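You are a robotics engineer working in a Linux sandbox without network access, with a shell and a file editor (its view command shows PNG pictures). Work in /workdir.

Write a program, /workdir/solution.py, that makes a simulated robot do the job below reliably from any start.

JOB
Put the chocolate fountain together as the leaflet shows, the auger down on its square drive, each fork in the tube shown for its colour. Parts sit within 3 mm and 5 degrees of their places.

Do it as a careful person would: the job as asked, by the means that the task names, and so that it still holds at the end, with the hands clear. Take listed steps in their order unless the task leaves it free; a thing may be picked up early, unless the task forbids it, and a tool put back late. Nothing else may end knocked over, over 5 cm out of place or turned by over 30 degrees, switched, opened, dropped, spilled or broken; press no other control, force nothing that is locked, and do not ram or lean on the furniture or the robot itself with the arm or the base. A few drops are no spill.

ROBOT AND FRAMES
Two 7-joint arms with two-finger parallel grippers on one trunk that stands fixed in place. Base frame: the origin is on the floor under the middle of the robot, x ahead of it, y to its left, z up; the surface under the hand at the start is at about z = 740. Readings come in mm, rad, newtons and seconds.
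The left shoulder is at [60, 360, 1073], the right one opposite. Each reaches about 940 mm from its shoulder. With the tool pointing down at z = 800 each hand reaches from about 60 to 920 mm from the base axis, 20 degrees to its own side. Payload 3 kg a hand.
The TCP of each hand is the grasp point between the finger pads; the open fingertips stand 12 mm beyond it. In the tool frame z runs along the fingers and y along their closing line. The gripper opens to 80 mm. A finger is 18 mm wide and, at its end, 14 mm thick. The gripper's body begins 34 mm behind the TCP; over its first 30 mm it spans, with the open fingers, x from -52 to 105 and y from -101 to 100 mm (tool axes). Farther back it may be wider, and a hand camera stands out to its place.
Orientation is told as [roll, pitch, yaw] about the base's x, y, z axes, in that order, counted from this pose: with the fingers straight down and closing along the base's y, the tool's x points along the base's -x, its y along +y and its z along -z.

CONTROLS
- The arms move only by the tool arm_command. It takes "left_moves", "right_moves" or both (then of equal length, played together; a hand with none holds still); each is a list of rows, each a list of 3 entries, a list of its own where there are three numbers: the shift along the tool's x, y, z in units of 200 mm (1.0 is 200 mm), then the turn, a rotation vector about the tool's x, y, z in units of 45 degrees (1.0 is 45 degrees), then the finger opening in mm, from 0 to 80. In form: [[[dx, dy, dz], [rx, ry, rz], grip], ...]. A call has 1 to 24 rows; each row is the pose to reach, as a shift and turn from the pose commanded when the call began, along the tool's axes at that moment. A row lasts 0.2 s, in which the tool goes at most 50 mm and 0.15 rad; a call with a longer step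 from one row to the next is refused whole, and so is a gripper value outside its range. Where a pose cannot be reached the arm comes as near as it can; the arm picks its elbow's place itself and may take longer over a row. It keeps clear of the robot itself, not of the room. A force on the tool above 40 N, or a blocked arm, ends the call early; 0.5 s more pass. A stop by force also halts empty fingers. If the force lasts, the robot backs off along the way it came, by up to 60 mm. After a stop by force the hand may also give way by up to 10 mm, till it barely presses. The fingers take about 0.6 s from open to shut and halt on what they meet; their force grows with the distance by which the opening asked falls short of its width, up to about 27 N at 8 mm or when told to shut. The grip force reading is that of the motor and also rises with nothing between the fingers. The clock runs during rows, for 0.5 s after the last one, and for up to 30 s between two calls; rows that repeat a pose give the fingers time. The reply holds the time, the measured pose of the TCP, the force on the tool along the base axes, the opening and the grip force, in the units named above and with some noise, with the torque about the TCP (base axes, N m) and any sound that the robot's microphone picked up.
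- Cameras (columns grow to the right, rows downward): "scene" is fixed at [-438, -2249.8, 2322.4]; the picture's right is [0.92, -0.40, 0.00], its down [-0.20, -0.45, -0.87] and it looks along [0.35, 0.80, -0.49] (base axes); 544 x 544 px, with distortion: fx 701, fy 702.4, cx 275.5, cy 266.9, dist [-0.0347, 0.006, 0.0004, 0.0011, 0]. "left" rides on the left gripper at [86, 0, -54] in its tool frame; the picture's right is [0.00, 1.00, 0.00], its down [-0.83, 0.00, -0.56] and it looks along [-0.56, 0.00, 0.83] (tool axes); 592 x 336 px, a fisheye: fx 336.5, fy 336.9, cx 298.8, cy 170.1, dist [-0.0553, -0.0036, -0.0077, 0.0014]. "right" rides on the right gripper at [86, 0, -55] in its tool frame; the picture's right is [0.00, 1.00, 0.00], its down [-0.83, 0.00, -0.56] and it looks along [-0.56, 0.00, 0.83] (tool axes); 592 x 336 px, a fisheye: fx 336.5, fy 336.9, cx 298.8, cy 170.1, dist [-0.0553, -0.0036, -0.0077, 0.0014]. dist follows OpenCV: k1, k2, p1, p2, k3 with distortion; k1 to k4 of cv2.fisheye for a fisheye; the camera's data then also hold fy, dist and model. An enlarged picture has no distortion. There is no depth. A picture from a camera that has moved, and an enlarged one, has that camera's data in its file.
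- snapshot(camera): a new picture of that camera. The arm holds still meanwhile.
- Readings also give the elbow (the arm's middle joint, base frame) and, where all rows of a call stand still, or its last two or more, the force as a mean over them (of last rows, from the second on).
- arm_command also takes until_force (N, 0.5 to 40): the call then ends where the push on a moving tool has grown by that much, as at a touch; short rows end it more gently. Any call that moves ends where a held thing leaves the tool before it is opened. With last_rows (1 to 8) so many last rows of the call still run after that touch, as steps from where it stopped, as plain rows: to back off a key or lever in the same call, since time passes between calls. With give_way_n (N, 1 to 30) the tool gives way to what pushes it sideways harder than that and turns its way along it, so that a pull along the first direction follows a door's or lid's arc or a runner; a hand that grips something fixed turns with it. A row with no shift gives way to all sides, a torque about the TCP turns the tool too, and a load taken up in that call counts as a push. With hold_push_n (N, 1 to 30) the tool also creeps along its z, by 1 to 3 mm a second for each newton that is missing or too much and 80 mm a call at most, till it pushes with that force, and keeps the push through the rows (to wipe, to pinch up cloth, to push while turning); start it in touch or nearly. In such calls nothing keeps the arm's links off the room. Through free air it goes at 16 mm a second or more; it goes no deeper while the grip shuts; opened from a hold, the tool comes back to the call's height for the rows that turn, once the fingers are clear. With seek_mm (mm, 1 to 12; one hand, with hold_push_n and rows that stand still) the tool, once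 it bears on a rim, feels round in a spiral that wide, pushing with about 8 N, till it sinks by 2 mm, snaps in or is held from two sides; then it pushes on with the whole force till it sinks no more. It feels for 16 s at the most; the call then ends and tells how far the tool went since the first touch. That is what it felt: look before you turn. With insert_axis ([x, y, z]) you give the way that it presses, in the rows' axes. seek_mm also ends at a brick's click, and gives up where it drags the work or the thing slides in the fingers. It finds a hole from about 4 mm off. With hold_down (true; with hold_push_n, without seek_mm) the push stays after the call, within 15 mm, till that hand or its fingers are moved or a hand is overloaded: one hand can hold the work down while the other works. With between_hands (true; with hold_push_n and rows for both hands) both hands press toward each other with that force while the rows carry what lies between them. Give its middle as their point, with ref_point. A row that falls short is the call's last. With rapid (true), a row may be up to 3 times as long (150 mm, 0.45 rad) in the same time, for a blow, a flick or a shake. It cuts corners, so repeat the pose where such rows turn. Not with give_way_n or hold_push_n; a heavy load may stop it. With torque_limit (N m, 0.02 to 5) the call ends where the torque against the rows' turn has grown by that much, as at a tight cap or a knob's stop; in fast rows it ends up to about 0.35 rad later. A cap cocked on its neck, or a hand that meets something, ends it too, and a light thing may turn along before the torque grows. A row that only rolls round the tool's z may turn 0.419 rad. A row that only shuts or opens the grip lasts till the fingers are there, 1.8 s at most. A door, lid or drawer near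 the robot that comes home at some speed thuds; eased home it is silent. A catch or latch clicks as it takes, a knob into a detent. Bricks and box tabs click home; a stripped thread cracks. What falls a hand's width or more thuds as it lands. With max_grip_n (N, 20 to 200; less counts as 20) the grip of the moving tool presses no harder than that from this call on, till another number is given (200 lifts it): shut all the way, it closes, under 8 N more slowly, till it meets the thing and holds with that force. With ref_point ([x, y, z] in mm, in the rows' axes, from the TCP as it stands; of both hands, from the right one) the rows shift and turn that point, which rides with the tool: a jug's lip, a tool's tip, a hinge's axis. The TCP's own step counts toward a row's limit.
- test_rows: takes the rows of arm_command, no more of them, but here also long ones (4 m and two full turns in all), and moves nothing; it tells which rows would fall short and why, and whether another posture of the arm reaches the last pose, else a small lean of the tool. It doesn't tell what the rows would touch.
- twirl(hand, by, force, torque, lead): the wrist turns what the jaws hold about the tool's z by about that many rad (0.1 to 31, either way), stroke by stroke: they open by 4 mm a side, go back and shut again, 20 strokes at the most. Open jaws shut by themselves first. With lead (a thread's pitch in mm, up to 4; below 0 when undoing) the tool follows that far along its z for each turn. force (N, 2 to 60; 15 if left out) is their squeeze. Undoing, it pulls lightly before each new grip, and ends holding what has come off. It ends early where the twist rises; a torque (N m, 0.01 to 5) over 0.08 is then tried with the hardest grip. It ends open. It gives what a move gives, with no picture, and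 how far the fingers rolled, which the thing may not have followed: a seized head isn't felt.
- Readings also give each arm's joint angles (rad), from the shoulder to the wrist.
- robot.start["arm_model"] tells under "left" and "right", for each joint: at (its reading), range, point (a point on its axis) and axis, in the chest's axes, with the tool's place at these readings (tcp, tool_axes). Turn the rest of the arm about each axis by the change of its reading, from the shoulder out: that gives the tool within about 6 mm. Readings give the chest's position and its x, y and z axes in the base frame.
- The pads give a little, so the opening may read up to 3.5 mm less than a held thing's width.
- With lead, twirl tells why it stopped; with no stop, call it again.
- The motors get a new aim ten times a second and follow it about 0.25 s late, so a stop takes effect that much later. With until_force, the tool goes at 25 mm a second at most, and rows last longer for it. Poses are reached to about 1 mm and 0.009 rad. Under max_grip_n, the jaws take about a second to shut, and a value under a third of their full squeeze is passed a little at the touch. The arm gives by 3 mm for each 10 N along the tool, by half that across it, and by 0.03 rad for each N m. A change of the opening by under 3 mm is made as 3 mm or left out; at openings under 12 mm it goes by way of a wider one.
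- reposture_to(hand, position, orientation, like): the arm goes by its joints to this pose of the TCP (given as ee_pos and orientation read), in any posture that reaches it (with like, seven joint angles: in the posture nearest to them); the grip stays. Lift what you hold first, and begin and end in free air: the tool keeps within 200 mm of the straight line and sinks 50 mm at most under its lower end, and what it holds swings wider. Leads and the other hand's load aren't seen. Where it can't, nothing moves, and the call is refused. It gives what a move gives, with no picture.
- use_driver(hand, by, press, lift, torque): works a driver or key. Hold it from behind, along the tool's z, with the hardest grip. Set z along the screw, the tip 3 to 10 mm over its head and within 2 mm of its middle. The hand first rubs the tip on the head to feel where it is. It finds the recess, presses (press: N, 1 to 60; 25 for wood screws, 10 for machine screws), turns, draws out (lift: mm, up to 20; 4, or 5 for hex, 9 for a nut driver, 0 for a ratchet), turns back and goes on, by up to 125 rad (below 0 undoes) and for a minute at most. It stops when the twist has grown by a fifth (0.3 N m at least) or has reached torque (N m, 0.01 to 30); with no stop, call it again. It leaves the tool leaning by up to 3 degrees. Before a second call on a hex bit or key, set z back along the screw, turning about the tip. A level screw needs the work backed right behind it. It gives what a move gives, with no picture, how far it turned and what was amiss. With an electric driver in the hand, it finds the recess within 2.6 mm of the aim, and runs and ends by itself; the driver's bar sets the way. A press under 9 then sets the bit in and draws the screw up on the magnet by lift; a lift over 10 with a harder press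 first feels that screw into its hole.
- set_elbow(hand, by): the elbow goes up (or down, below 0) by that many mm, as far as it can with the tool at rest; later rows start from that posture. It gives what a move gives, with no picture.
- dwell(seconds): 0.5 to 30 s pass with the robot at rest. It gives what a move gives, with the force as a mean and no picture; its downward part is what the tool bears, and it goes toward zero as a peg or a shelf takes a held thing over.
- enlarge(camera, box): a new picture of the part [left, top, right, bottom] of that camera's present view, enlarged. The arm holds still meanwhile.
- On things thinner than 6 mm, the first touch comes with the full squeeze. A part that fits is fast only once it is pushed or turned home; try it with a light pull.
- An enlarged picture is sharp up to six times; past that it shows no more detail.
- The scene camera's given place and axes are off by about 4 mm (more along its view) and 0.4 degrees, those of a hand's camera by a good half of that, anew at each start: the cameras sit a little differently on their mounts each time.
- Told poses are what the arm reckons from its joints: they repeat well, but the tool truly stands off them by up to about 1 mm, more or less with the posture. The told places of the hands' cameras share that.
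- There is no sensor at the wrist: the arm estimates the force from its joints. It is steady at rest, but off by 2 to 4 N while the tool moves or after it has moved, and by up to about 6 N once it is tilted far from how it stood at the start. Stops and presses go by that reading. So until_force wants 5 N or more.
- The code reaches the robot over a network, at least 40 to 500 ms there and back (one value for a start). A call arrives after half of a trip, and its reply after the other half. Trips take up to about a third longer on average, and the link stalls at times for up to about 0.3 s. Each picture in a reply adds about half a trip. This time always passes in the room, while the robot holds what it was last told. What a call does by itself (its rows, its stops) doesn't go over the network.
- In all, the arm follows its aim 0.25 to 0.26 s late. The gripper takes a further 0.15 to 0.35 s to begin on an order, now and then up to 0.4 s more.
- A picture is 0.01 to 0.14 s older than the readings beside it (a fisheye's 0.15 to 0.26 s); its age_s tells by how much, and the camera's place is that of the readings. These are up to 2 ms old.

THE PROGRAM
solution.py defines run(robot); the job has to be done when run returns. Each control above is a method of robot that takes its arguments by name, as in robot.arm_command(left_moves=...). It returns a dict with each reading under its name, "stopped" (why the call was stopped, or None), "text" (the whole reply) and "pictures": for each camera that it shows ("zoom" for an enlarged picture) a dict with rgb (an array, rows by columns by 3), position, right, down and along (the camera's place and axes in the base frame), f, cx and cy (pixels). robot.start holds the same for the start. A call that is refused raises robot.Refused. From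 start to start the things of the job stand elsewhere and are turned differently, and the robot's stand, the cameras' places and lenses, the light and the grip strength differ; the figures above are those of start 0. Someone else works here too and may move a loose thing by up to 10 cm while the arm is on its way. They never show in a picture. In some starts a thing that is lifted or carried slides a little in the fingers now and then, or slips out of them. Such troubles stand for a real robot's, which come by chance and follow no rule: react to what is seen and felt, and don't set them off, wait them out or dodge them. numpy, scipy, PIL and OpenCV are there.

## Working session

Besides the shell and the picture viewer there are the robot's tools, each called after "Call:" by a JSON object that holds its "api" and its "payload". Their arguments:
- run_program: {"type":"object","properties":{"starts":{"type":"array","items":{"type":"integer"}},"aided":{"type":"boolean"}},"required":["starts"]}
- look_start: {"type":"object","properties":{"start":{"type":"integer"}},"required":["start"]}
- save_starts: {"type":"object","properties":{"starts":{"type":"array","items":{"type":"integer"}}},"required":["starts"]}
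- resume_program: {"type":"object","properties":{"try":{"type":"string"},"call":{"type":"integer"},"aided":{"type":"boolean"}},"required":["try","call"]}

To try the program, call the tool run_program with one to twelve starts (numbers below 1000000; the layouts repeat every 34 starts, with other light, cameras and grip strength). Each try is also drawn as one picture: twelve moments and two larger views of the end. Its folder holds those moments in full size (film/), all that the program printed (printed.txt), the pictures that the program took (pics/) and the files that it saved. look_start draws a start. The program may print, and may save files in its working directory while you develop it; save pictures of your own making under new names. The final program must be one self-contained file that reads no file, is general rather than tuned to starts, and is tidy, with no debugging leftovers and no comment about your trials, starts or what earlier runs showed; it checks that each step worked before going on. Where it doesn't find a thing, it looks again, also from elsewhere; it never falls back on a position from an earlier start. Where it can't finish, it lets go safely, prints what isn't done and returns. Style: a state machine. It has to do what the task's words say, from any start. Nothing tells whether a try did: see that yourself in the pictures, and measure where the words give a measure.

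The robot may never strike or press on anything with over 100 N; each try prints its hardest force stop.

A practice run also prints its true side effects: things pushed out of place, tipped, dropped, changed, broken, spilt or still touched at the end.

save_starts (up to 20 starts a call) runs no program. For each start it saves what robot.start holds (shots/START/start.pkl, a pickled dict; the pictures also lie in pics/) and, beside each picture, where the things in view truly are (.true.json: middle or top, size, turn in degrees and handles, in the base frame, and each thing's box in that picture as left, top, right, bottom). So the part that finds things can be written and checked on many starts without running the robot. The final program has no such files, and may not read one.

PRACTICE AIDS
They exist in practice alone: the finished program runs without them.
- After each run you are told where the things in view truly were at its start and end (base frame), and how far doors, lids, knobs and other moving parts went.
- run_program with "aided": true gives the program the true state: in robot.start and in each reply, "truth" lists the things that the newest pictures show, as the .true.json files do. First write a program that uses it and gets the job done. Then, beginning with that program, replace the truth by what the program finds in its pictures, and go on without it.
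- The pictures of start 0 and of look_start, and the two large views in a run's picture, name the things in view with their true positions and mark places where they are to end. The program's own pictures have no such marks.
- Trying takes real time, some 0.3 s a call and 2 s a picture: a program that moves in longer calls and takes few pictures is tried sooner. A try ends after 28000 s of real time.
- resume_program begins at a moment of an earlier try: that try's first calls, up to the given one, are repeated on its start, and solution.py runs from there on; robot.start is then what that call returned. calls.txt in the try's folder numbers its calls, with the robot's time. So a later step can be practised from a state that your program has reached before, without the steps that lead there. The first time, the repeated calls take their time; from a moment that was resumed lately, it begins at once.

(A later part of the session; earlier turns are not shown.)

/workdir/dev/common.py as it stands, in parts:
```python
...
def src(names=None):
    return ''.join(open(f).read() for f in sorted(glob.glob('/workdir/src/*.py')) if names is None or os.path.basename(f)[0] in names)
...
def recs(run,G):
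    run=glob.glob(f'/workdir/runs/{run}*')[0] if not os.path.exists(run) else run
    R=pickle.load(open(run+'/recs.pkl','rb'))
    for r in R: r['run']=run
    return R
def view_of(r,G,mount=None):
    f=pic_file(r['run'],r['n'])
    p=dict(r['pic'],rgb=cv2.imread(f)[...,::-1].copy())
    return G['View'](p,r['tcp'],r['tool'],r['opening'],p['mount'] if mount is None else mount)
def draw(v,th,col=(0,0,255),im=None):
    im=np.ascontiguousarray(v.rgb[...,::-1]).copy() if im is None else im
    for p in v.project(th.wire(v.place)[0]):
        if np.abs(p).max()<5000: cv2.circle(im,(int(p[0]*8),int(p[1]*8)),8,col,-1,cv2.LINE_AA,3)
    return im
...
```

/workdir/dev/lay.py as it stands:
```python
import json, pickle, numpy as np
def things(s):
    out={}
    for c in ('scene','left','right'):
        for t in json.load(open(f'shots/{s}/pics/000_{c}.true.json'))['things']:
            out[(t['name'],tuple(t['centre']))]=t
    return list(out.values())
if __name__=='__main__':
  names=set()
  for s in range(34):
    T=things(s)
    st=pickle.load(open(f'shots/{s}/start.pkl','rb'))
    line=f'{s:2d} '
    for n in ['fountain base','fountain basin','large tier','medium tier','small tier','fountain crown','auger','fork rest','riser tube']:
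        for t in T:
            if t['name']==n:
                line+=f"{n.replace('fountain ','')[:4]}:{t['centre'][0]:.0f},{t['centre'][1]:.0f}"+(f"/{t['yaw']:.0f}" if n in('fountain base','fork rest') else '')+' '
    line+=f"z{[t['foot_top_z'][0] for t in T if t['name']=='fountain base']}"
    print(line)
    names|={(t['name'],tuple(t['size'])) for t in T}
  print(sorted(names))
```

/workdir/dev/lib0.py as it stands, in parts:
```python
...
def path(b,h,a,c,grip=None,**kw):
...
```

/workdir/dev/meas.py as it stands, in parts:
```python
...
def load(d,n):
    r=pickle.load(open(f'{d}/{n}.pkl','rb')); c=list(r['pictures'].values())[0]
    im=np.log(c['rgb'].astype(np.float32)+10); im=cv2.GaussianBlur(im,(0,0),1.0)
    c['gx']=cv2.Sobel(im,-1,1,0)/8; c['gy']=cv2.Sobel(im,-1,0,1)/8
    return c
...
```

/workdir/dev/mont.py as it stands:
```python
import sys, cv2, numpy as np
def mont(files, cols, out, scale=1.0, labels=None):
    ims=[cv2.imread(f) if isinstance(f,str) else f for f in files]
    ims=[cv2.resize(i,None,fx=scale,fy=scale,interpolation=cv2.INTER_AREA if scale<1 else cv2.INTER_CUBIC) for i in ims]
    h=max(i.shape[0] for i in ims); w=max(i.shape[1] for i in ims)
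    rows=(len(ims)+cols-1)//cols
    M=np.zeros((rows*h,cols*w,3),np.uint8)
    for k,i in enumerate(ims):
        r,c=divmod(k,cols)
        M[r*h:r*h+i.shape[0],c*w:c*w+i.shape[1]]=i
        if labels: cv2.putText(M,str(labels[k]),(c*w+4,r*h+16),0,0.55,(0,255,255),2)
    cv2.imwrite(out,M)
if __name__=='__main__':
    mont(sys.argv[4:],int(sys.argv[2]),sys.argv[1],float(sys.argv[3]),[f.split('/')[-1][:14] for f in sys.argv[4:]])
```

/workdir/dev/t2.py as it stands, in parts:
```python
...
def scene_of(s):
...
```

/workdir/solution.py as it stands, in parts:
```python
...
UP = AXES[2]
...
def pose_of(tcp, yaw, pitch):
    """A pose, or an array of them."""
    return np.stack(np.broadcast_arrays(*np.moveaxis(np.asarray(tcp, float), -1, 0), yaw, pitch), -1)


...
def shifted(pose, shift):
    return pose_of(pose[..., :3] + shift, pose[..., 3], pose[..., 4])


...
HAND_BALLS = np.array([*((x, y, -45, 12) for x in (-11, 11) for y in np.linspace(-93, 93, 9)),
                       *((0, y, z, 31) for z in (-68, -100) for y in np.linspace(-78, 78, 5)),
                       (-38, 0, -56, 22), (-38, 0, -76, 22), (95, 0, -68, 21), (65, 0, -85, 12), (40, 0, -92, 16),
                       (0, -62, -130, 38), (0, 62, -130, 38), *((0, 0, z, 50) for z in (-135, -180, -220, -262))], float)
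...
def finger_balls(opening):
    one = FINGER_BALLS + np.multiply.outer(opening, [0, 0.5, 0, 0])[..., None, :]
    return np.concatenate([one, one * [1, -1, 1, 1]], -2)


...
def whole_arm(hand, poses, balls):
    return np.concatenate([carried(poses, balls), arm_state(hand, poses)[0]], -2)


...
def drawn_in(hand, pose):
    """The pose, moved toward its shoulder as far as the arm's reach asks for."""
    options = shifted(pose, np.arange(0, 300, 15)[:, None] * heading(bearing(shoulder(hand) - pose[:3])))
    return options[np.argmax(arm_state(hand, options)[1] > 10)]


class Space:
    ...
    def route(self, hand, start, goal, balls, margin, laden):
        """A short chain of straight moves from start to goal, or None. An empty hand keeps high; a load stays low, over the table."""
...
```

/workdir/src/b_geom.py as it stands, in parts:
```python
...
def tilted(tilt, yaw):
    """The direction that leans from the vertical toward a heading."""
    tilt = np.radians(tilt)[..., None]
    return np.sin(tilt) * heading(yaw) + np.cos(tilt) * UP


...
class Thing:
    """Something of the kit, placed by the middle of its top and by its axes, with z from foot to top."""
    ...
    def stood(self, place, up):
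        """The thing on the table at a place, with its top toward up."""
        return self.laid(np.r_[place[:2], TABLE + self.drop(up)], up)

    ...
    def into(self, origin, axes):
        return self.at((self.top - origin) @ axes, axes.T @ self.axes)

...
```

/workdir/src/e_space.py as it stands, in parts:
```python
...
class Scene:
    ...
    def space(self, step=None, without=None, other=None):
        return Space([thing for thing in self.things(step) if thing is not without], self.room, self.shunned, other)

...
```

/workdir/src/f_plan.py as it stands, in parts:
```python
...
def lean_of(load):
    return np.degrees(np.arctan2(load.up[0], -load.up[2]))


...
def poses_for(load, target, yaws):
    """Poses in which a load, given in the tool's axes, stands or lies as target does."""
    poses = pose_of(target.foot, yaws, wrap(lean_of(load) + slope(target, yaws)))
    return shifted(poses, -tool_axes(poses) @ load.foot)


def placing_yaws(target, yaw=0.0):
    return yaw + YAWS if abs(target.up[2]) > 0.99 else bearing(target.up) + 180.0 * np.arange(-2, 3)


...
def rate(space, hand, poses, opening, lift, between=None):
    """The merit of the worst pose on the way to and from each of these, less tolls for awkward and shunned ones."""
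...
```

View /workdir/v/a.png

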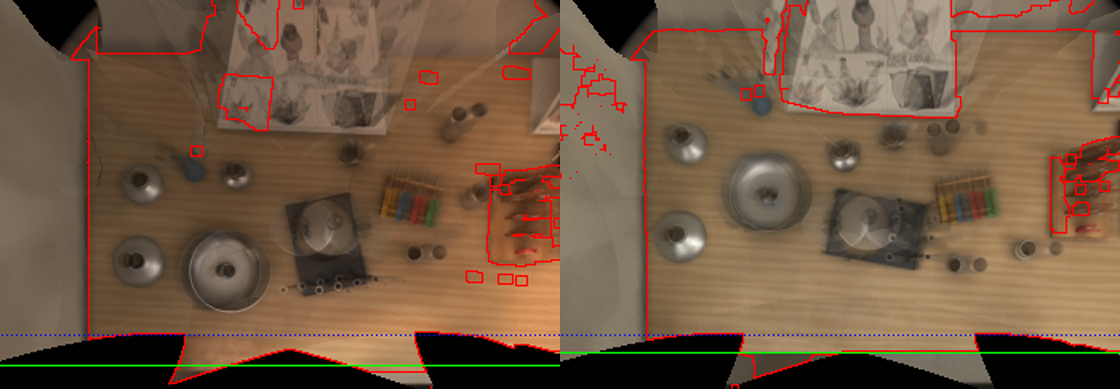

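Call:
{"api": "run_program", "payload": {"starts": [29,7,8,14], "aided": true}}

```text
start 29: the program ran to its end; ended at 864 s after 479 calls; force stops 0; side effects: none; picture: runs/024_start29/film.png
truly, at the start (base frame, mm): fountain base middle [525.0, 25.0, 797.0], turned 5.0 degrees; fountain basin middle [558.0, 270.0, 760.0], turned 9.0 degrees; riser tube middle [874.0, -229.0, 774.0], turned -159.0 degrees; large tier middle [507.0, 479.0, 758.0], turned 84.0 degrees; riser tube middle [727.0, -355.0, 774.0], turned 158.0 degrees; medium tier middle [800.0, 428.0, 757.0], turned 176.0 degrees; riser tube middle [383.0, -141.0, 774.0], turned 135.0 degrees; small tier middle [746.0, 169.0, 756.0], turned -23.0 degrees; fountain crown middle [749.0, -5.0, 756.0], turned 39.0 degrees; auger middle [727.0, 293.0, 850.0], turned -125.0 degrees; dipping fork middle [642.0, -232.0, 760.0], turned -85.0 degrees; dipping fork middle [636.0, -161.0, 760.0], turned -85.0 degrees; dipping fork middle [645.0, -268.0, 760.0], turned -85.0 degrees; dipping fork middle [639.0, -196.0, 760.0], turned -85.0 degrees; fork rest middle [629.0, -215.0, 749.0], turned -85.0 degrees; narrow pot middle [727.0, 293.0, 777.0], turned -125.0 degrees
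truly, at the end (base frame, mm): fountain base middle [525.0, 25.0, 797.0], turned 5.0 degrees; fountain basin middle [492.0, 24.0, 845.0], turned -22.0 degrees; riser tube middle [492.0, 22.0, 987.0], turned -128.0 degrees; large tier middle [492.0, 23.0, 879.0], turned -6.0 degrees; riser tube middle [492.0, 23.0, 932.0], turned 180.0 degrees; medium tier middle [492.0, 22.0, 936.0], turned 86.0 degrees; small tier middle [492.0, 22.0, 993.0], turned -28.0 degrees; fountain crown middle [749.0, -5.0, 756.0], turned 39.0 degrees; auger middle [369.0, 196.0, 753.0], turned 152.0 degrees; dipping fork middle [642.0, -232.0, 760.0], turned -85.0 degrees; dipping fork middle [636.0, -161.0, 760.0], turned -85.0 degrees; dipping fork middle [645.0, -268.0, 760.0], turned -85.0 degrees; dipping fork middle [639.0, -196.0, 760.0], turned -85.0 degrees
END progress 7 troubles {7: 8} calls 474 cpu 79 t 863.4

start 7: the program ran to its end; ended at 1044 s after 671 calls; force stops 0; side effects: none; picture: runs/024_start7/film.png
truly, at the start (base frame, mm): fountain base middle [418.0, 49.0, 797.0], turned -152.0 degrees; fountain basin middle [594.0, 297.0, 760.0], turned -83.0 degrees; riser tube middle [686.0, 105.0, 774.0], turned 140.0 degrees; large tier middle [391.0, 486.0, 758.0], turned 107.0 degrees; riser tube middle [913.0, -246.0, 774.0], turned 173.0 degrees; medium tier middle [916.0, 502.0, 757.0], turned 125.0 degrees; riser tube middle [922.0, -145.0, 774.0], turned 94.0 degrees; small tier middle [767.0, 240.0, 756.0], turned -96.0 degrees; fountain crown middle [756.0, -9.0, 756.0], turned -163.0 degrees; auger middle [772.0, 359.0, 850.0], turned -79.0 degrees; dipping fork middle [724.0, -164.0, 760.0], turned -101.0 degrees; dipping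 fork middle [738.0, -93.0, 760.0], turned -101.0 degrees; dipping fork middle [717.0, -199.0, 760.0], turned -101.0 degrees; dipping fork middle [731.0, -129.0, 760.0], turned -101.0 degrees; fork rest middle [716.0, -144.0, 749.0], turned -101.0 degrees; gable wall middle [657.0, -445.0, 796.0], turned -90.0 degrees
truly, at the end (base frame, mm): fountain base middle [418.0, 49.0, 797.0], turned -152.0 degrees; fountain basin middle [448.0, 63.0, 845.0], turned -113.0 degrees; large tier middle [449.0, 63.0, 879.0], turned 47.0 degrees; riser tube middle [448.0, 63.0, 987.0], turned 45.0 degrees; medium tier middle [448.0, 63.0, 936.0], turned -93.0 degrees; riser tube middle [448.0, 64.0, 931.0], turned -116.0 degrees; small tier middle [448.0, 64.0, 993.0], turned -165.0 degrees; fountain crown middle [448.0, 63.0, 1025.0], turned -149.0 degrees; auger middle [448.0, 64.0, 941.0], turned -68.0 degrees; dipping fork middle [307.0, 55.0, 832.0], turned -62.0 degrees; dipping fork middle [326.0, 21.0, 832.0], turned -62.0 degrees; dipping fork middle [343.0, -12.0, 832.0], turned -62.0 degrees; dipping fork middle [362.0, -45.0, 832.0], turned -62.0 degrees; door slab middle [531.0, -445.0, 774.0], turned -90.0 degrees; side wall middle [573.0, -445.0, 776.0], turned -90.0 degrees; side wall middle [615.0, -445.0, 776.0], turned -90.0 degrees
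END progress 13 troubles {6: 1} calls 671 cpu 77 t 1043.5

start 8: the program ran to its end; ended at 1215 s after 759 calls; force stops 1, the hardest at 40 N; side effects: none; picture: runs/024_start8/film.png
truly, at the start (base frame, mm): fountain base middle [643.0, 21.0, 797.0], turned -97.0 degrees; fountain basin middle [617.0, 256.0, 760.0], turned -90.0 degrees; riser tube middle [689.0, -372.0, 774.0], turned -95.0 degrees; large tier middle [650.0, 469.0, 758.0], turned 2.0 degrees; riser tube middle [802.0, 53.0, 774.0], turned -4.0 degrees; medium tier middle [823.0, 396.0, 757.0], turned -118.0 degrees; riser tube middle [787.0, -334.0, 774.0], turned 15.0 degrees; small tier middle [798.0, 170.0, 756.0], turned -94.0 degrees; fountain crown middle [938.0, -240.0, 756.0], turned -76.0 degrees; auger middle [775.0, 269.0, 850.0], turned -121.0 degrees; dipping fork middle [567.0, -224.0, 760.0], turned -57.0 degrees; dipping fork middle [528.0, -163.0, 760.0], turned -57.0 degrees; dipping fork middle [587.0, -254.0, 760.0], turned -57.0 degrees; dipping fork middle [547.0, -194.0, 760.0], turned -57.0 degrees; fork rest middle [547.0, -215.0, 749.0], turned -57.0 degrees; door slab middle [581.0, -495.0, 774.0], turned -90.0 degrees
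truly, at the end (base frame, mm): fountain base middle [643.0, 21.0, 797.0], turned -97.0 degrees; fountain basin middle [649.0, 53.0, 845.0], turned -112.0 degrees; riser tube middle [649.0, 52.0, 987.0], turned -6.0 degrees; large tier middle [650.0, 52.0, 879.0], turned -66.0 degrees; medium tier middle [649.0, 53.0, 936.0], turned 129.0 degrees; riser tube middle [649.0, 52.0, 932.0], turned 46.0 degrees; small tier middle [649.0, 52.0, 993.0], turned 154.0 degrees; fountain crown middle [938.0, -240.0, 756.0], turned -76.0 degrees; auger middle [391.0, -51.0, 753.0], turned 163.0 degrees; dipping fork middle [567.0, -224.0, 760.0], turned -57.0 degrees; dipping fork middle [528.0, -163.0, 760.0], turned -57.0 degrees; dipping fork middle [587.0, -254.0, 760.0], turned -57.0 degrees; dipping fork middle [547.0, -194.0, 760.0], turned -57.0 degrees; door slab middle [581.0, -495.0, 774.0], turned -90.0 degrees; side wall middle [623.0, -495.0, 776.0], turned -90.0 degrees
END progress 7 troubles {7: 8} calls 759 cpu 147 t 1215.0

start 14: the program ran to its end; ended at 2117 s after 1070 calls; force stops 0; side effects: none; picture: runs/024_start14/film.png
truly, at the start (base frame, mm): fountain base middle [543.0, 89.0, 797.0], turned -174.0 degrees; fountain basin middle [664.0, 325.0, 760.0], turned 89.0 degrees; riser tube middle [946.0, -218.0, 774.0], turned -178.0 degrees; large tier middle [457.0, 447.0, 758.0], turned 137.0 degrees; riser tube middle [797.0, -316.0, 774.0], turned 30.0 degrees; medium tier middle [802.0, 526.0, 757.0], turned 97.0 degrees; riser tube middle [730.0, -17.0, 774.0], turned 115.0 degrees; small tier middle [822.0, 219.0, 756.0], turned -90.0 degrees; fountain crown middle [774.0, 78.0, 756.0], turned -111.0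 degrees; auger middle [804.0, 313.0, 850.0], turned -88.0 degrees; dipping fork middle [672.0, -202.0, 760.0], turned -71.0 degrees; dipping fork middle [648.0, -134.0, 760.0], turned -71.0 degrees; dipping fork middle [683.0, -236.0, 760.0], turned -71.0 degrees; dipping fork middle [660.0, -168.0, 760.0], turned -71.0 degrees; narrow pot middle [804.0, 313.0, 777.0], turned -88.0 degrees
truly, at the end (base frame, mm): fountain base middle [543.0, 89.0, 797.0], turned -174.0 degrees; fountain basin middle [576.0, 92.0, 845.0], turned 58.0 degrees; riser tube middle [577.0, 92.0, 932.0], turned 122.0 degrees; large tier middle [577.0, 92.0, 879.0], turned 92.0 degrees; riser tube middle [578.0, 92.0, 987.0], turned 15.0 degrees; medium tier middle [577.0, 92.0, 936.0], turned 15.0 degrees; small tier middle [578.0, 92.0, 993.0], turned -80.0 degrees; fountain crown middle [774.0, 78.0, 756.0], turned -111.0 degrees; auger middle [447.0, -629.0, 753.0], turned -30.0 degrees; dipping fork middle [672.0, -202.0, 760.0], turned -71.0 degrees; dipping fork middle [648.0, -134.0, 760.0], turned -71.0 degrees; dipping fork middle [683.0, -236.0, 760.0], turned -71.0 degrees; dipping fork middle [660.0, -168.0, 760.0], turned -71.0 degrees; door slab middle [581.0, -445.0, 774.0], turned -90.0 degrees; side wall middle [623.0, -445.0, 776.0], turned -90.0 degrees
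END progress 7 troubles {3: 7, 7: 8} calls 1070 cpu 329 t 2116.5
```

```bash
cd /workdir; python dev/sum.py 024 170 | cut -c1-190 | awk '/^==/{n=0} {n++; if(n<32) print}'
```

```text
== 024_start7
[300 t464] take seat small tier left 21 pick[767. 238. 774. 30. 0.] drop[ 447.8 63.4 1010. -37.5 0. ]
   fit#307 large tier 0.66 d[-0.1 0.6 -0.3] up[0. 0.] 2nd 0.66 ERR[ 317.9 175.6 -121.3] tilt0 take
take: the small tier is not where it was
    leads [[767, 238, 756], [468, 149, 768], [524, 26, 768], [392, 115, 768], [966, 355, 768], [513, 63, 860], [416, 119, 860], [416, 6, 860]]
    locate#341 small tier lead[767. 238. 756.5] -> 0.74 [767.1 239.1 757.9] tilt 0 ERR[ 0.1 -0.9 1.9] tilt0 cpu 6
[385 t595] take seat auger left 16 pick[773. 358. 950.9 -22.5 -30. ] drop[ 448.2 62.7 1041.9 -15. -30. ]
   fit#390 pot 0.50 d[ 1.3 -2.6 0.1] up[0. 0.] ERR[ 2.3 -3.6 0.6] tilt0 take
   fit#390 auger 0.46 d[ -0.3 -15.9 -0.6] up[-0.3 -5.3] 2nd 0.46 ERR[ 3.2 -2.4 -0.6] tilt5 dyaw29.9 take
[395 t611] take seat auger left 15 pick[772.8 342.3 950.3 -17.8 -28.6] drop[ 449.8 62.6 1041.9 -15. -30. ]
   fit#400 pot 0.45 d[ 1.2 -2.1 0.1] up[0. 0.] ERR[ 2.2 -3.1 0.6] tilt0 take
   fit#400 auger 0.46 d[ -0.8 -14.3 -0.5] up[-0.3 -4.7] 2nd 0.46 ERR[ 2.8 -1.8 -0.6] tilt5 dyaw29.1 take
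   fit#412 auger 0.44 d[-3.2 0. 3.8] up[ 0.1 -0. ] 2nd 0.44 ERR[ 0.4 -0.5 1.4] tilt1 dyaw25.8 seat
   fit#419 auger 0.45 d[-0.1 0. 0.8] up[0. 0.] ERR[ 1.6 -1.3 1.3] tilt0 dyaw24.9 check_seated
[428 t666] take seat crown right 24 pick[755. -9.5 771. 30. 0. ] drop[ 449.7 62.7 1040. 45. 0. ]
   fit#461 red fork 0.79 d[-2.7 2.1 0. ] up168.6 2nd 0.76 ERR[ -2.8 1.2 -13.5] tilt90 inspect_forks
   fit#465 green fork 0.78 d[-2.9 0.3 0. ] up168.6 2nd 0.74 ERR[ -3.5 -1.3 -13.5] tilt90 inspect_forks
[467 t715] take plant yellow fork right 24 pick[715.4 -88.8 766.5 168.3 0. ] drop[327.5 21.1 899. 27.7 0. ]
   go#493 right [ 400. -400. 1150. 0. 0.] off 0.7 swivel -36 slack 89 q[-0.93, -0.88, 0.61, 2.48, 0.46, 1.46, -0.57]
[512 t785] take plant blue fork right 24 pick[ 708.1 -124.4 766.4 168.6 0. ] drop[362.9 -46.1 899. 27.7 0. ]
   go#545 right [ 400. -400. 1150. 0. 0.] off 0.9 swivel -41 slack 89 q[-1.03, -0.94, 0.66, 2.48, 0.52, 1.5, -0.64]
[559 t865] take plant red fork right 23 pick[ 699.6 -158.4 753. 168.6 0. ] drop[309.9 54.8 899. 27.7 0. ]
   fit#583 red fork 0.75 d[ 2. -3.4 -2.8] up[ 0. -0.1] 2nd 0.75 ERR[ 1.2 -2.5 -1.9] tilt0 hand_over
[612 t950] take plant green fork right 23 pick[ 692. -195.9 753. 168.6 0. ] drop[345.2 -12.5 899. 27.7 0. ]
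   go#649 right [ 400. -400. 1150. 0. 0.] off 0.4 swivel -36 slack 89 q[-0.93, -0.88, 0.61, 2.48, 0.46, 1.46, -0.57]
[665 t1034] finish
the fountain is assembled
== 024_start8
[71 t114] take aside riser left 19 pick[ 801.5 53.5 800.4 -157.5 10. ] drop[410. -60. 800.4 -52.5 10. ]
[336 t506] take seat auger left 22 pick[ 774.5 268. 949.4 -142.5 10. ] drop[ 649.9 52.7 1040.4 -120. 10. ]
   fit#339 pot 0.45 d[-0.1 2.2 0. ] up[0. 0.] ERR[-0.6 1.2 0.5] tilt0 take
   fit#339 auger 0.47 d[-0.2 1.9 0. ] up[-0.4 -0.4] 2nd 0.47 ERR[-0. 1.5 0.5] tilt0 dyaw0.9 take
   fit#349 auger 0.42 d[-0.5 -0.1 -0.3] up[-0.4 -0. ] 2nd 0.42 ERR[-0.6 0.7 0.1] tilt0 dyaw1.6 seat
seat: the auger is not where it was
   fit#384 auger 0.41 d[-0.9 -0.8 -0.1] up[-0.1 -0.3] 2nd 0.41 ERR[-0.4 0.6 -0.2] tilt0 dyaw1.4 seat
seat: the auger is not where it was
   down#423 high -9.0 foot-off [-0.8 -0.9] yaw -180 F[1.8, -0.2, 1.7]
[431 t652] take seat auger left 22 pick[467.6 -60.6 913. 0. 25. ] drop[ 649.3 52.7 1040.4 -30. -10. ]
   fit#435 auger -0.01 d[ 2.7 4.1 -0.1] up[33.1 1. ] ERR[ 30.2 -107.4 79.2] tilt90 dyaw61.5 take
take: the auger is not where it was
    leads [[384, 48, 754], [604, 125, 754], [692, -13, 754], [722, 118, 754], [410, -61, 754], [715, 52, 860], [618, 109, 860], [618, -4, 860]]
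    locate#467 auger lead[384.1 47.7 754. ] -> 0.55 [383.6 49.1 752.9] tilt 90 ERR[ 0.6 0.1 -0.1] tilt90 cpu 17
[481 t745] take seat auger right 14 pick[300.2 11.3 752.8 24.4 -0.1] drop[ 650.4 52.4 1039. -30. 0. ]
take: the fingers have not caught the auger
    leads [[384, 50, 754], [605, 126, 754], [691, -12, 754], [719, 117, 754], [715, 52, 860], [618, 109, 860], [618, -4, 860]]
    locate#533 auger lead[384.1 50. 754. ] -> 0.55 [382.8 50.5 752.9] tilt 90 ERR[ 0.8 0.5 -0.1] tilt90 cpu 18
[547 t864] take seat auger right 10 pick[299.2 13.3 753.3 54. 10. ] drop[ 650.3 52.3 1039. -30. 0. ]
take: the fingers have not caught the auger
    leads [[384, 50, 754], [605, 126, 754], [694, -11, 754], [720, 119, 754], [715, 53, 860], [618, 109, 860], [618, -4, 860]]
    locate#599 auger lead[384. 50.2 754. ] -> 0.55 [382.5 50.7 753.1] tilt 90 ERR[0.5 0.7 0.1] tilt90 cpu 18
[610 t977] take seat auger left 10 pick[298.4 14.8 753.4 -6.9 10. ] drop[ 650.1 52.6 1040.4 37.5 -10. ]
   fit#639 auger 0.30 d[-26.7 -50. -10.8] up[ -9.4 -15.7] 2nd 0.14 ERR[-29.6 -9.3 -3.2] tilt15 dyaw2.5 hand_over
hand_over: the auger is not where it was
    leads [[605, 126, 754], [694, -11, 754], [720, 119, 754], [715, 53, 860], [618, 109, 860], [618, -4, 860]]
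   fit#684 auger 0.31 d[-24.5 -46.2 -23.7] up[ -9.4 -15.7] 2nd 0.13 ERR[-25.6 -5.1 -16.4] tilt14 dyaw2.7 hand_over
hand_over: the auger is not where it was
    leads [[605, 126, 754], [694, -11, 754], [720, 119, 754], [715, 53, 860], [618, 109, 860], [618, -4, 860]]
   fit#725 auger 0.10 d[ -4.9 -5.1 -57.3] up60.4 2nd 0.06 ERR[ 15.7 -13.6 -31.9] tilt91 dyaw-65.0 put_aside
== 024_start14
[186 t338] take seat riser right 23 pick[ 795.5 -317. 799. -82.5 0. ] drop[577. 92.9 956. 37.5 0. ]
   STOP 201 stopped in row 4 (right hand): the held thing left the tool; the comma [[771.9, -267.3, 891.3]]
seat: the riser has slipped out of the fingers
    leads [[746, -321, 762], [631, 166, 762], [522, 157, 762], [572, 154, 762], [772, -268, 762], [643, 93, 860], [545, 149, 860], [545, 36, 860]]
    locate#230 riser lead[ 745.9 -321.4 762.5] -> 0.56 [ 740.4 -315.4 762.2] tilt 91 ERR[ 1.4 0.6 -0.8] tilt90 cpu 5
[234 t423] take aside riser right 6 pick[ 760.3 -310.2 762.5 14.7 16.2] drop[ 369.5 -600. 762.5 -180. 17. ]
   STOP 246 stopped in row 5 (right hand): the held thing left the tool; the comma [[762.2, -309.5, 798.4]]
take: the riser has slipped out of the fingers
    leads [[763, -316, 762], [629, 167, 762], [524, 159, 762], [572, 153, 762], [643, 93, 860], [545, 149, 860], [545, 36, 860]]
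    locate#279 riser lead[ 762.8 -315.7 762.5] -> 0.57 [ 758.5 -310.9 761.5] tilt 90 ERR[ 0.5 0.1 -0.5] tilt90 cpu 4
[283 t516] take aside riser right 10 pick[ 778. -304.7 761.5 17.7 -0.1] drop[379.8 -82.2 762.5 120. 0. ]
put_aside: the right hand finds no free way
    leads [[629, 167, 762], [524, 159, 762], [572, 153, 762], [643, 93, 860], [545, 149, 860], [545, 36, 860]]
put_aside: the right hand finds no free way
    leads [[629, 167, 762], [524, 159, 762], [572, 153, 762], [643, 93, 860], [545, 149, 860], [545, 36, 860]]
put_aside: the right hand finds no free way
    leads [[629, 167, 762], [524, 159, 762], [572, 153, 762], [643, 93, 860], [545, 149, 860], [545, 36, 860]]
put_aside: the right hand finds no free way
   STOP 409 stopped in row 8 (right hand): the held thing left the tool; the comma [[394.7, -526.2, 969.8]]
   SOUND 409 ['heard: thud']
    leads [[629, 167, 762], [524, 159, 762], [572, 153, 762], [643, 93, 860], [545, 149, 860], [545, 36, 860]]
resurvey: the riser has slipped out of the fingers
    leads [[348, -424, 762], [630, 166, 762], [530, 164, 762], [571, 154, 762], [382, -509, 762], [643, 93, 860], [545, 149, 860], [545, 36, 860]]
    locate#441 riser lead[ 347.6 -424.3 762.5] -> 0.58 [ 355.8 -425.9 762.5] tilt 90 ERR[ 0.8 0.1 -0.5] tilt90 cpu 5
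[485 t889] take seat medium tier left 22 pick[804.5 529. 775. 52.5 0. ] drop[577.1 92.9 954. -30. 0. ]
   fit#509 medium tier 0.60 d[-1.4 1.7 -4.6] up[-0.4 -0.2] 2nd 0.60 ERR[-0.7 0.8 1.4] tilt0 seat
[590 t1072] take seat auger left 18 pick[806. 313. 950.4 0. -20. ] drop[ 577.8 93.1 1041.4 -30. -20. ]
   fit#594 auger 0.42 d[0.8 0.6 0.1] up[ 0.8 -0.1] 2nd 0.41 ERR[1.3 0.8 0.6] tilt0 dyaw19.1 take
   fit#606 auger 0.39 d[-2.6 2.4 0.9] up[0.3 0.2] 2nd 0.39 ERR[-0.7 0.9 1.7] tilt1 dyaw7.4 seat
seat: the auger is not where it was
== 024_start29
[325 t572] take seat auger left 22 pick[ 728. 292. 949.4 -157.5 10. ] drop[ 492.7 21.8 1040.4 -37.5 10. ]
   fit#329 pot 0.45 d[-1.3 -0.6 0. ] up[0. 0.] ERR[-0.3 -1.6 0.5] tilt0 take
   fit#329 auger 0.46 d[-1.2 -0.1 0. ] up[-0.3 -0. ] 2nd 0.46 ERR[ 0.4 -1.1 0.5] tilt0 dyaw3.2 take
   fit#340 auger 0.37 d[-0.1 -0.1 -0. ] up[-0.2 0. ] 2nd 0.37 ERR[ 0.2 -0.2 0.5] tilt0 dyaw-6.1 seat
seat: the auger is not where it was
   fit#374 auger 0.38 d[0.3 0.2 0.1] up[-0.1 0.2] 2nd 0.38 ERR[0.8 0.1 0.5] tilt0 dyaw-6.8 seat
seat: the auger is not where it was
   fit#407 auger 0.44 d[ 0.1 -0.6 0.1] up[16.1 28.6] 2nd 0.44 ERR[ 0. -0.5 0.1] tilt35 dyaw-6.2 put_aside
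   down#413 high -9.2 foot-off [-0.4 -0.9] yaw 60 F[0.2, -0.1, 4.7]
[421 t744] take seat auger left 21 pick[398.9 249.3 913. 60. 25. ] drop[ 493.1 21.6 1040.4 -37.5 -10. ]
   fit#426 auger 0.22 d[-2.2 5.5 -1.1] up[14.5 30.6] ERR[ 2.7 5.8 79.2] tilt90 dyaw88.7 take
take: the auger is not where it was
    leads [[578, 49, 754], [368, 191, 754], [449, 96, 754], [559, 21, 860], [461, 77, 860], [461, -35, 860]]
    locate#460 auger lead[577.6 49.4 754. ] -> 0.17 [598.6 61.7 826.4] tilt 140 ERR[ 229.6 -134.3 73.4] tilt90 cpu 17
   go#473 right [374.9 203.1 949.6 60. 20. ] off 94.5 swivel -0 slack 73 q[1.07, 0.48, -0.01, 1.43, 0.0, 1.58, 0.01]
search: the right hand does not reach its place
recover: 80.1 is not a number from 0 to 80
recover: 80.1 is not a number from 0 to 80
recover: 80.1 is not a number from 0 to 80
recover: 80.1 is not a number from 0 to 80
[473 t861] give_up
not done: auger, crown, red fork, yellow fork, green fork, blue fork
```

```bash
cd /workdir; grep -n -A7 '^\[283' runs/024_start14/log.txt | cut -c1-200; grep -n -B3 -A3 'STOP' runs/024_start8/log.txt | cut -c1-220 | head -30; tail -12 runs/024_start8/log.txt | cut -c1-200; grep -E '^ *(28[3-9]|29[0-9]) ' runs/024_start14/calls.txt | cut -c1-120; sed -n 1,200p dev/ov.py
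```

```text
65:[283 t516] take aside riser right 10 pick[ 778.  -304.7  761.5   17.7   -0.1] drop[379.8 -82.2 762.5 120.    0. ]
66-   fit#288 riser 0.57 d[ 0.4 -0.4  0.8] up-162.1 ERR[ 0.9 -0.1  0.3] tilt90
67-[293 t540] put_aside
68-   fit#301 riser 0.67 d[ 0.6 -0.8  0.4] up-60.6 2nd 0.67 ERR[ 0.8  0.5 -0. ] tilt90
69-put_aside: the right hand finds no free way
70-[301 t554] recover
71-[302 t558] resurvey
72-    leads [[629, 167, 762], [524, 159, 762], [572, 153, 762], [643, 93, 860], [545, 149, 860], [545, 36, 860]]
[715 t1141] put_aside
   fit#725 auger 0.10 d[ -4.9  -5.1 -57.3] up60.4 2nd 0.06 ERR[ 15.7 -13.6 -31.9] tilt91 dyaw-65.0
   down#731 high -0.4 foot-off [ 0.2 -1. ] yaw 60 F[0.2, -0.6, 0.2]
[733 t1170] sight_tower
   go#737 left [ 400.  400. 1150.    0.    0.] off 1.1 swivel -25 slack 89 q[0.49, -0.79, -0.47, 2.49, -0.33, 1.39, 0.21]
   fit#743 riser 0.72 d[0.3 0.1 0. ] up[0. 0.] ERR[1.  0.2 0.5] tilt0
[743 t1187] take seat auger left 13 pick[ 364.8 -140.4  754.    37.5    0. ] drop[ 649.8   52.1 1040.4   37.5  -10. ]
   fit#753 auger 0.18 d[-0.1  4.  -1. ] up59.6 ERR[18.8 -5.7  1.1] tilt90 dyaw-175.2
take: the auger is not where it was
[753 t1204] give_up
   go#757 left [ 400.  400. 1150.    0.    0.] off 1.0 swivel -23 slack 89 q[0.44, -0.77, -0.44, 2.49, -0.3, 1.38, 0.18]
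not done: auger, crown, red fork, yellow fork, green fork, blue fork
283 516.0 s enlarge
284 526.4 s arm_command
285 527.8 s reposture_to
286 529.4 s arm_command
287 530.7 s dwell
288 531.0 s enlarge
289 532.4 s arm_command
290 533.4 s arm_command
291 536.5 s arm_command
292 538.6 s arm_command
293 540.4 s arm_command
294 542.1 s arm_command
295 544.9 s arm_command
296 546.2 s reposture_to
297 549.1 s arm_command
298 550.6 s reposture_to
299 552.2 s arm_command
from common import *
exec(src('abc'))
R=recs(sys.argv[1],globals()); ims=[]; ns=list(map(int,sys.argv[4:]))
for n in ns:
    Q=[r for r in R if r['n']==n]
    if not Q: ims.append(np.ascontiguousarray(cv2.imread(pic_file(R[0]['run'],n))[::-1,::-1])); continue
    v=view_of(Q[0],globals()); im=None
    for r in Q: im=draw(v,Thing(*r['found']),im=im)
    ims.append(np.ascontiguousarray(im[::-1,::-1]))
mont(ims,int(sys.argv[2]),'v/a.png',float(sys.argv[3]),ns)
```

```bash
cd /workdir; cat > /tmp/d1.py <<'EOF'
import sys; sys.path.insert(0,'/workdir/dev')
from t2 import *
np.set_printoptions(suppress=True,precision=1,linewidth=200)
R=recs('024_start14',globals()); r=[r for r in R if r['n']==301]
S=scene_of(14); S.built=3; S.loose=[t for t in S.loose if t.kind not in('basin','large')]
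for q in r: print(q['score'],q['found'][1],q['found'][2][:,2],q['tcp'])
q=r[0]; th=Thing(*q['found']); load=th.into(q['tcp'],q['tool']); print(load.top,load.up,lean_of(load))
target=th.stood(np.array([390,-99.]),tilted(90.,-60.))
P=poses_for(load,target,placing_yaws(target,120)); print(P, rate(S.space(),'right',P,50,20.),rate(S.space(),'right',P,50,40.))
EOF
python /tmp/d1.py; grep -E '^ *(29[9]|30[0-3]) ' runs/024_start14/calls.txt; grep -i -B1 -A3 'stop' runs/024_start8/printed.txt | head; grep -i 'stop\|force' runs/024_start8/calls.txt | head -5
```

```text
0.6697032415142449 [ 407.7 -130.6  803. ] [ 0.5 -0.9 -0. ] [379.6 -81.7 802.2]
[56.4 -0.1 -0.8] [1. 0. 0.] 90.03821024412096
[[ 379.6  -79.7  763.3 -420.  -180. ]
 [ 378.5  -80.4  761.7 -240.     0. ]
 [ 379.6  -79.7  763.3  -60.  -180. ]
 [ 378.5  -80.4  761.7  120.     0. ]
 [ 379.6  -79.7  763.3  300.  -180. ]] [-1063.1  -670.3  -699.5    18.8  -569.4] [-1063.1  -670.3  -699.5    18.8  -569.4]
299 552.2 s arm_command
300 553.6 s dwell
301 553.9 s enlarge
302 557.5 s arm_command
303 562.3 s arm_command
```

```bash
cd /workdir; cat >> /tmp/d1.py <<'EOF'
balls=np.concatenate([HAND_BALLS,finger_balls(45.),load.balls()]); start=pose_of(q['tcp'],120.,0.)
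for yaw in (120.,):
    poses = poses_for(load, target, placing_yaws(target, yaw)); rr=rate(S.space(), 'right', poses, 50.4, 20.) - 0.1 * np.abs(poses[:, 3] - yaw); pose=poses[rr.argmax()]
    goal=drawn_in('right',shifted(pose,20*UP)); print(goal)
    sp=S.space(other=whole_arm('left',np.array([400,400,1150,0,0.]),np.r_[HAND_BALLS,finger_balls(80.)]))
    print(sp.route('right',start,goal,balls,22.,True))
EOF
python /tmp/d1.py | tail -3; grep -n 'def put_aside' -A12 runs/024_start14/solution.py | head -14; grep -n 'def _let' -A2 runs/024_start14/solution.py
```

```text
 [ 379.6  -79.7  763.3  300.  -180. ]] [-1063.1  -670.3  -699.5    18.8  -569.4] [-1063.1  -670.3  -699.5    18.8  -569.4]
[ 277.  -169.4  781.7  120.     0. ]
None
1862:    def put_aside(self):
1863-        hand, target = self.errand.placer, self.errand.target
1864-        self.bring(hand, target, 40.0)
1865-        found = self.fit_load(hand, hand)
1866-        if found.score > PLAIN + 0.1:
1867-            self.rig.hold(hand, found.thing)
1868-        self.let_down(hand, target, self.bring(hand, target, 20.0), 20.0, 6.0)
1869-        self.moved[target.name] += 1
1870-        self.scene.loose.append(target.at(np.r_[self.leave(hand).top[:2], target.top[2]]))
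1871-        self.scene.loose[-1].inspected = True
1872-        return self.choose
1873-
1874-    def travel(self, hand, goal, opening=None, alone=True):
2065:def _let(self,hand,target,yaw,height,force=8.0):
2066-    h=_ld(self,hand,target,yaw,height,force); print(f"   down#{_D.calls} high {h:.1f} foot-off {(self.rig.held(hand).foot-self.errand.target.foot)[:2]} yaw {yaw:.0f} F{self.rig.reply[hand+'_contact_force']}"); return h
2067-Job.let_down=_let
```

```bash
cd /workdir; cat > /tmp/d2.py <<'EOF'
import sys; sys.path.insert(0,'/workdir/dev')
from common import *
exec(src('abc'))
ims=[]
for run,n in (('024_start29',329),('024_start29',340),('024_start7',419),('024_start8',639)):
    Q=[r for r in recs(run,globals()) if r['n']==n and r['found'][0]=='auger']; r=max(Q,key=lambda r:r['score']); v=view_of(r,globals())
    ims+=[np.ascontiguousarray(v.rgb[::-1,::-1,::-1]),np.ascontiguousarray(draw(v,Thing(*r['found']))[::-1,::-1])]
mont(ims[0::2]+ims[1::2],4,'v/a.png',0.8)
EOF
python /tmp/d2.py
```

```text
(no output)
```

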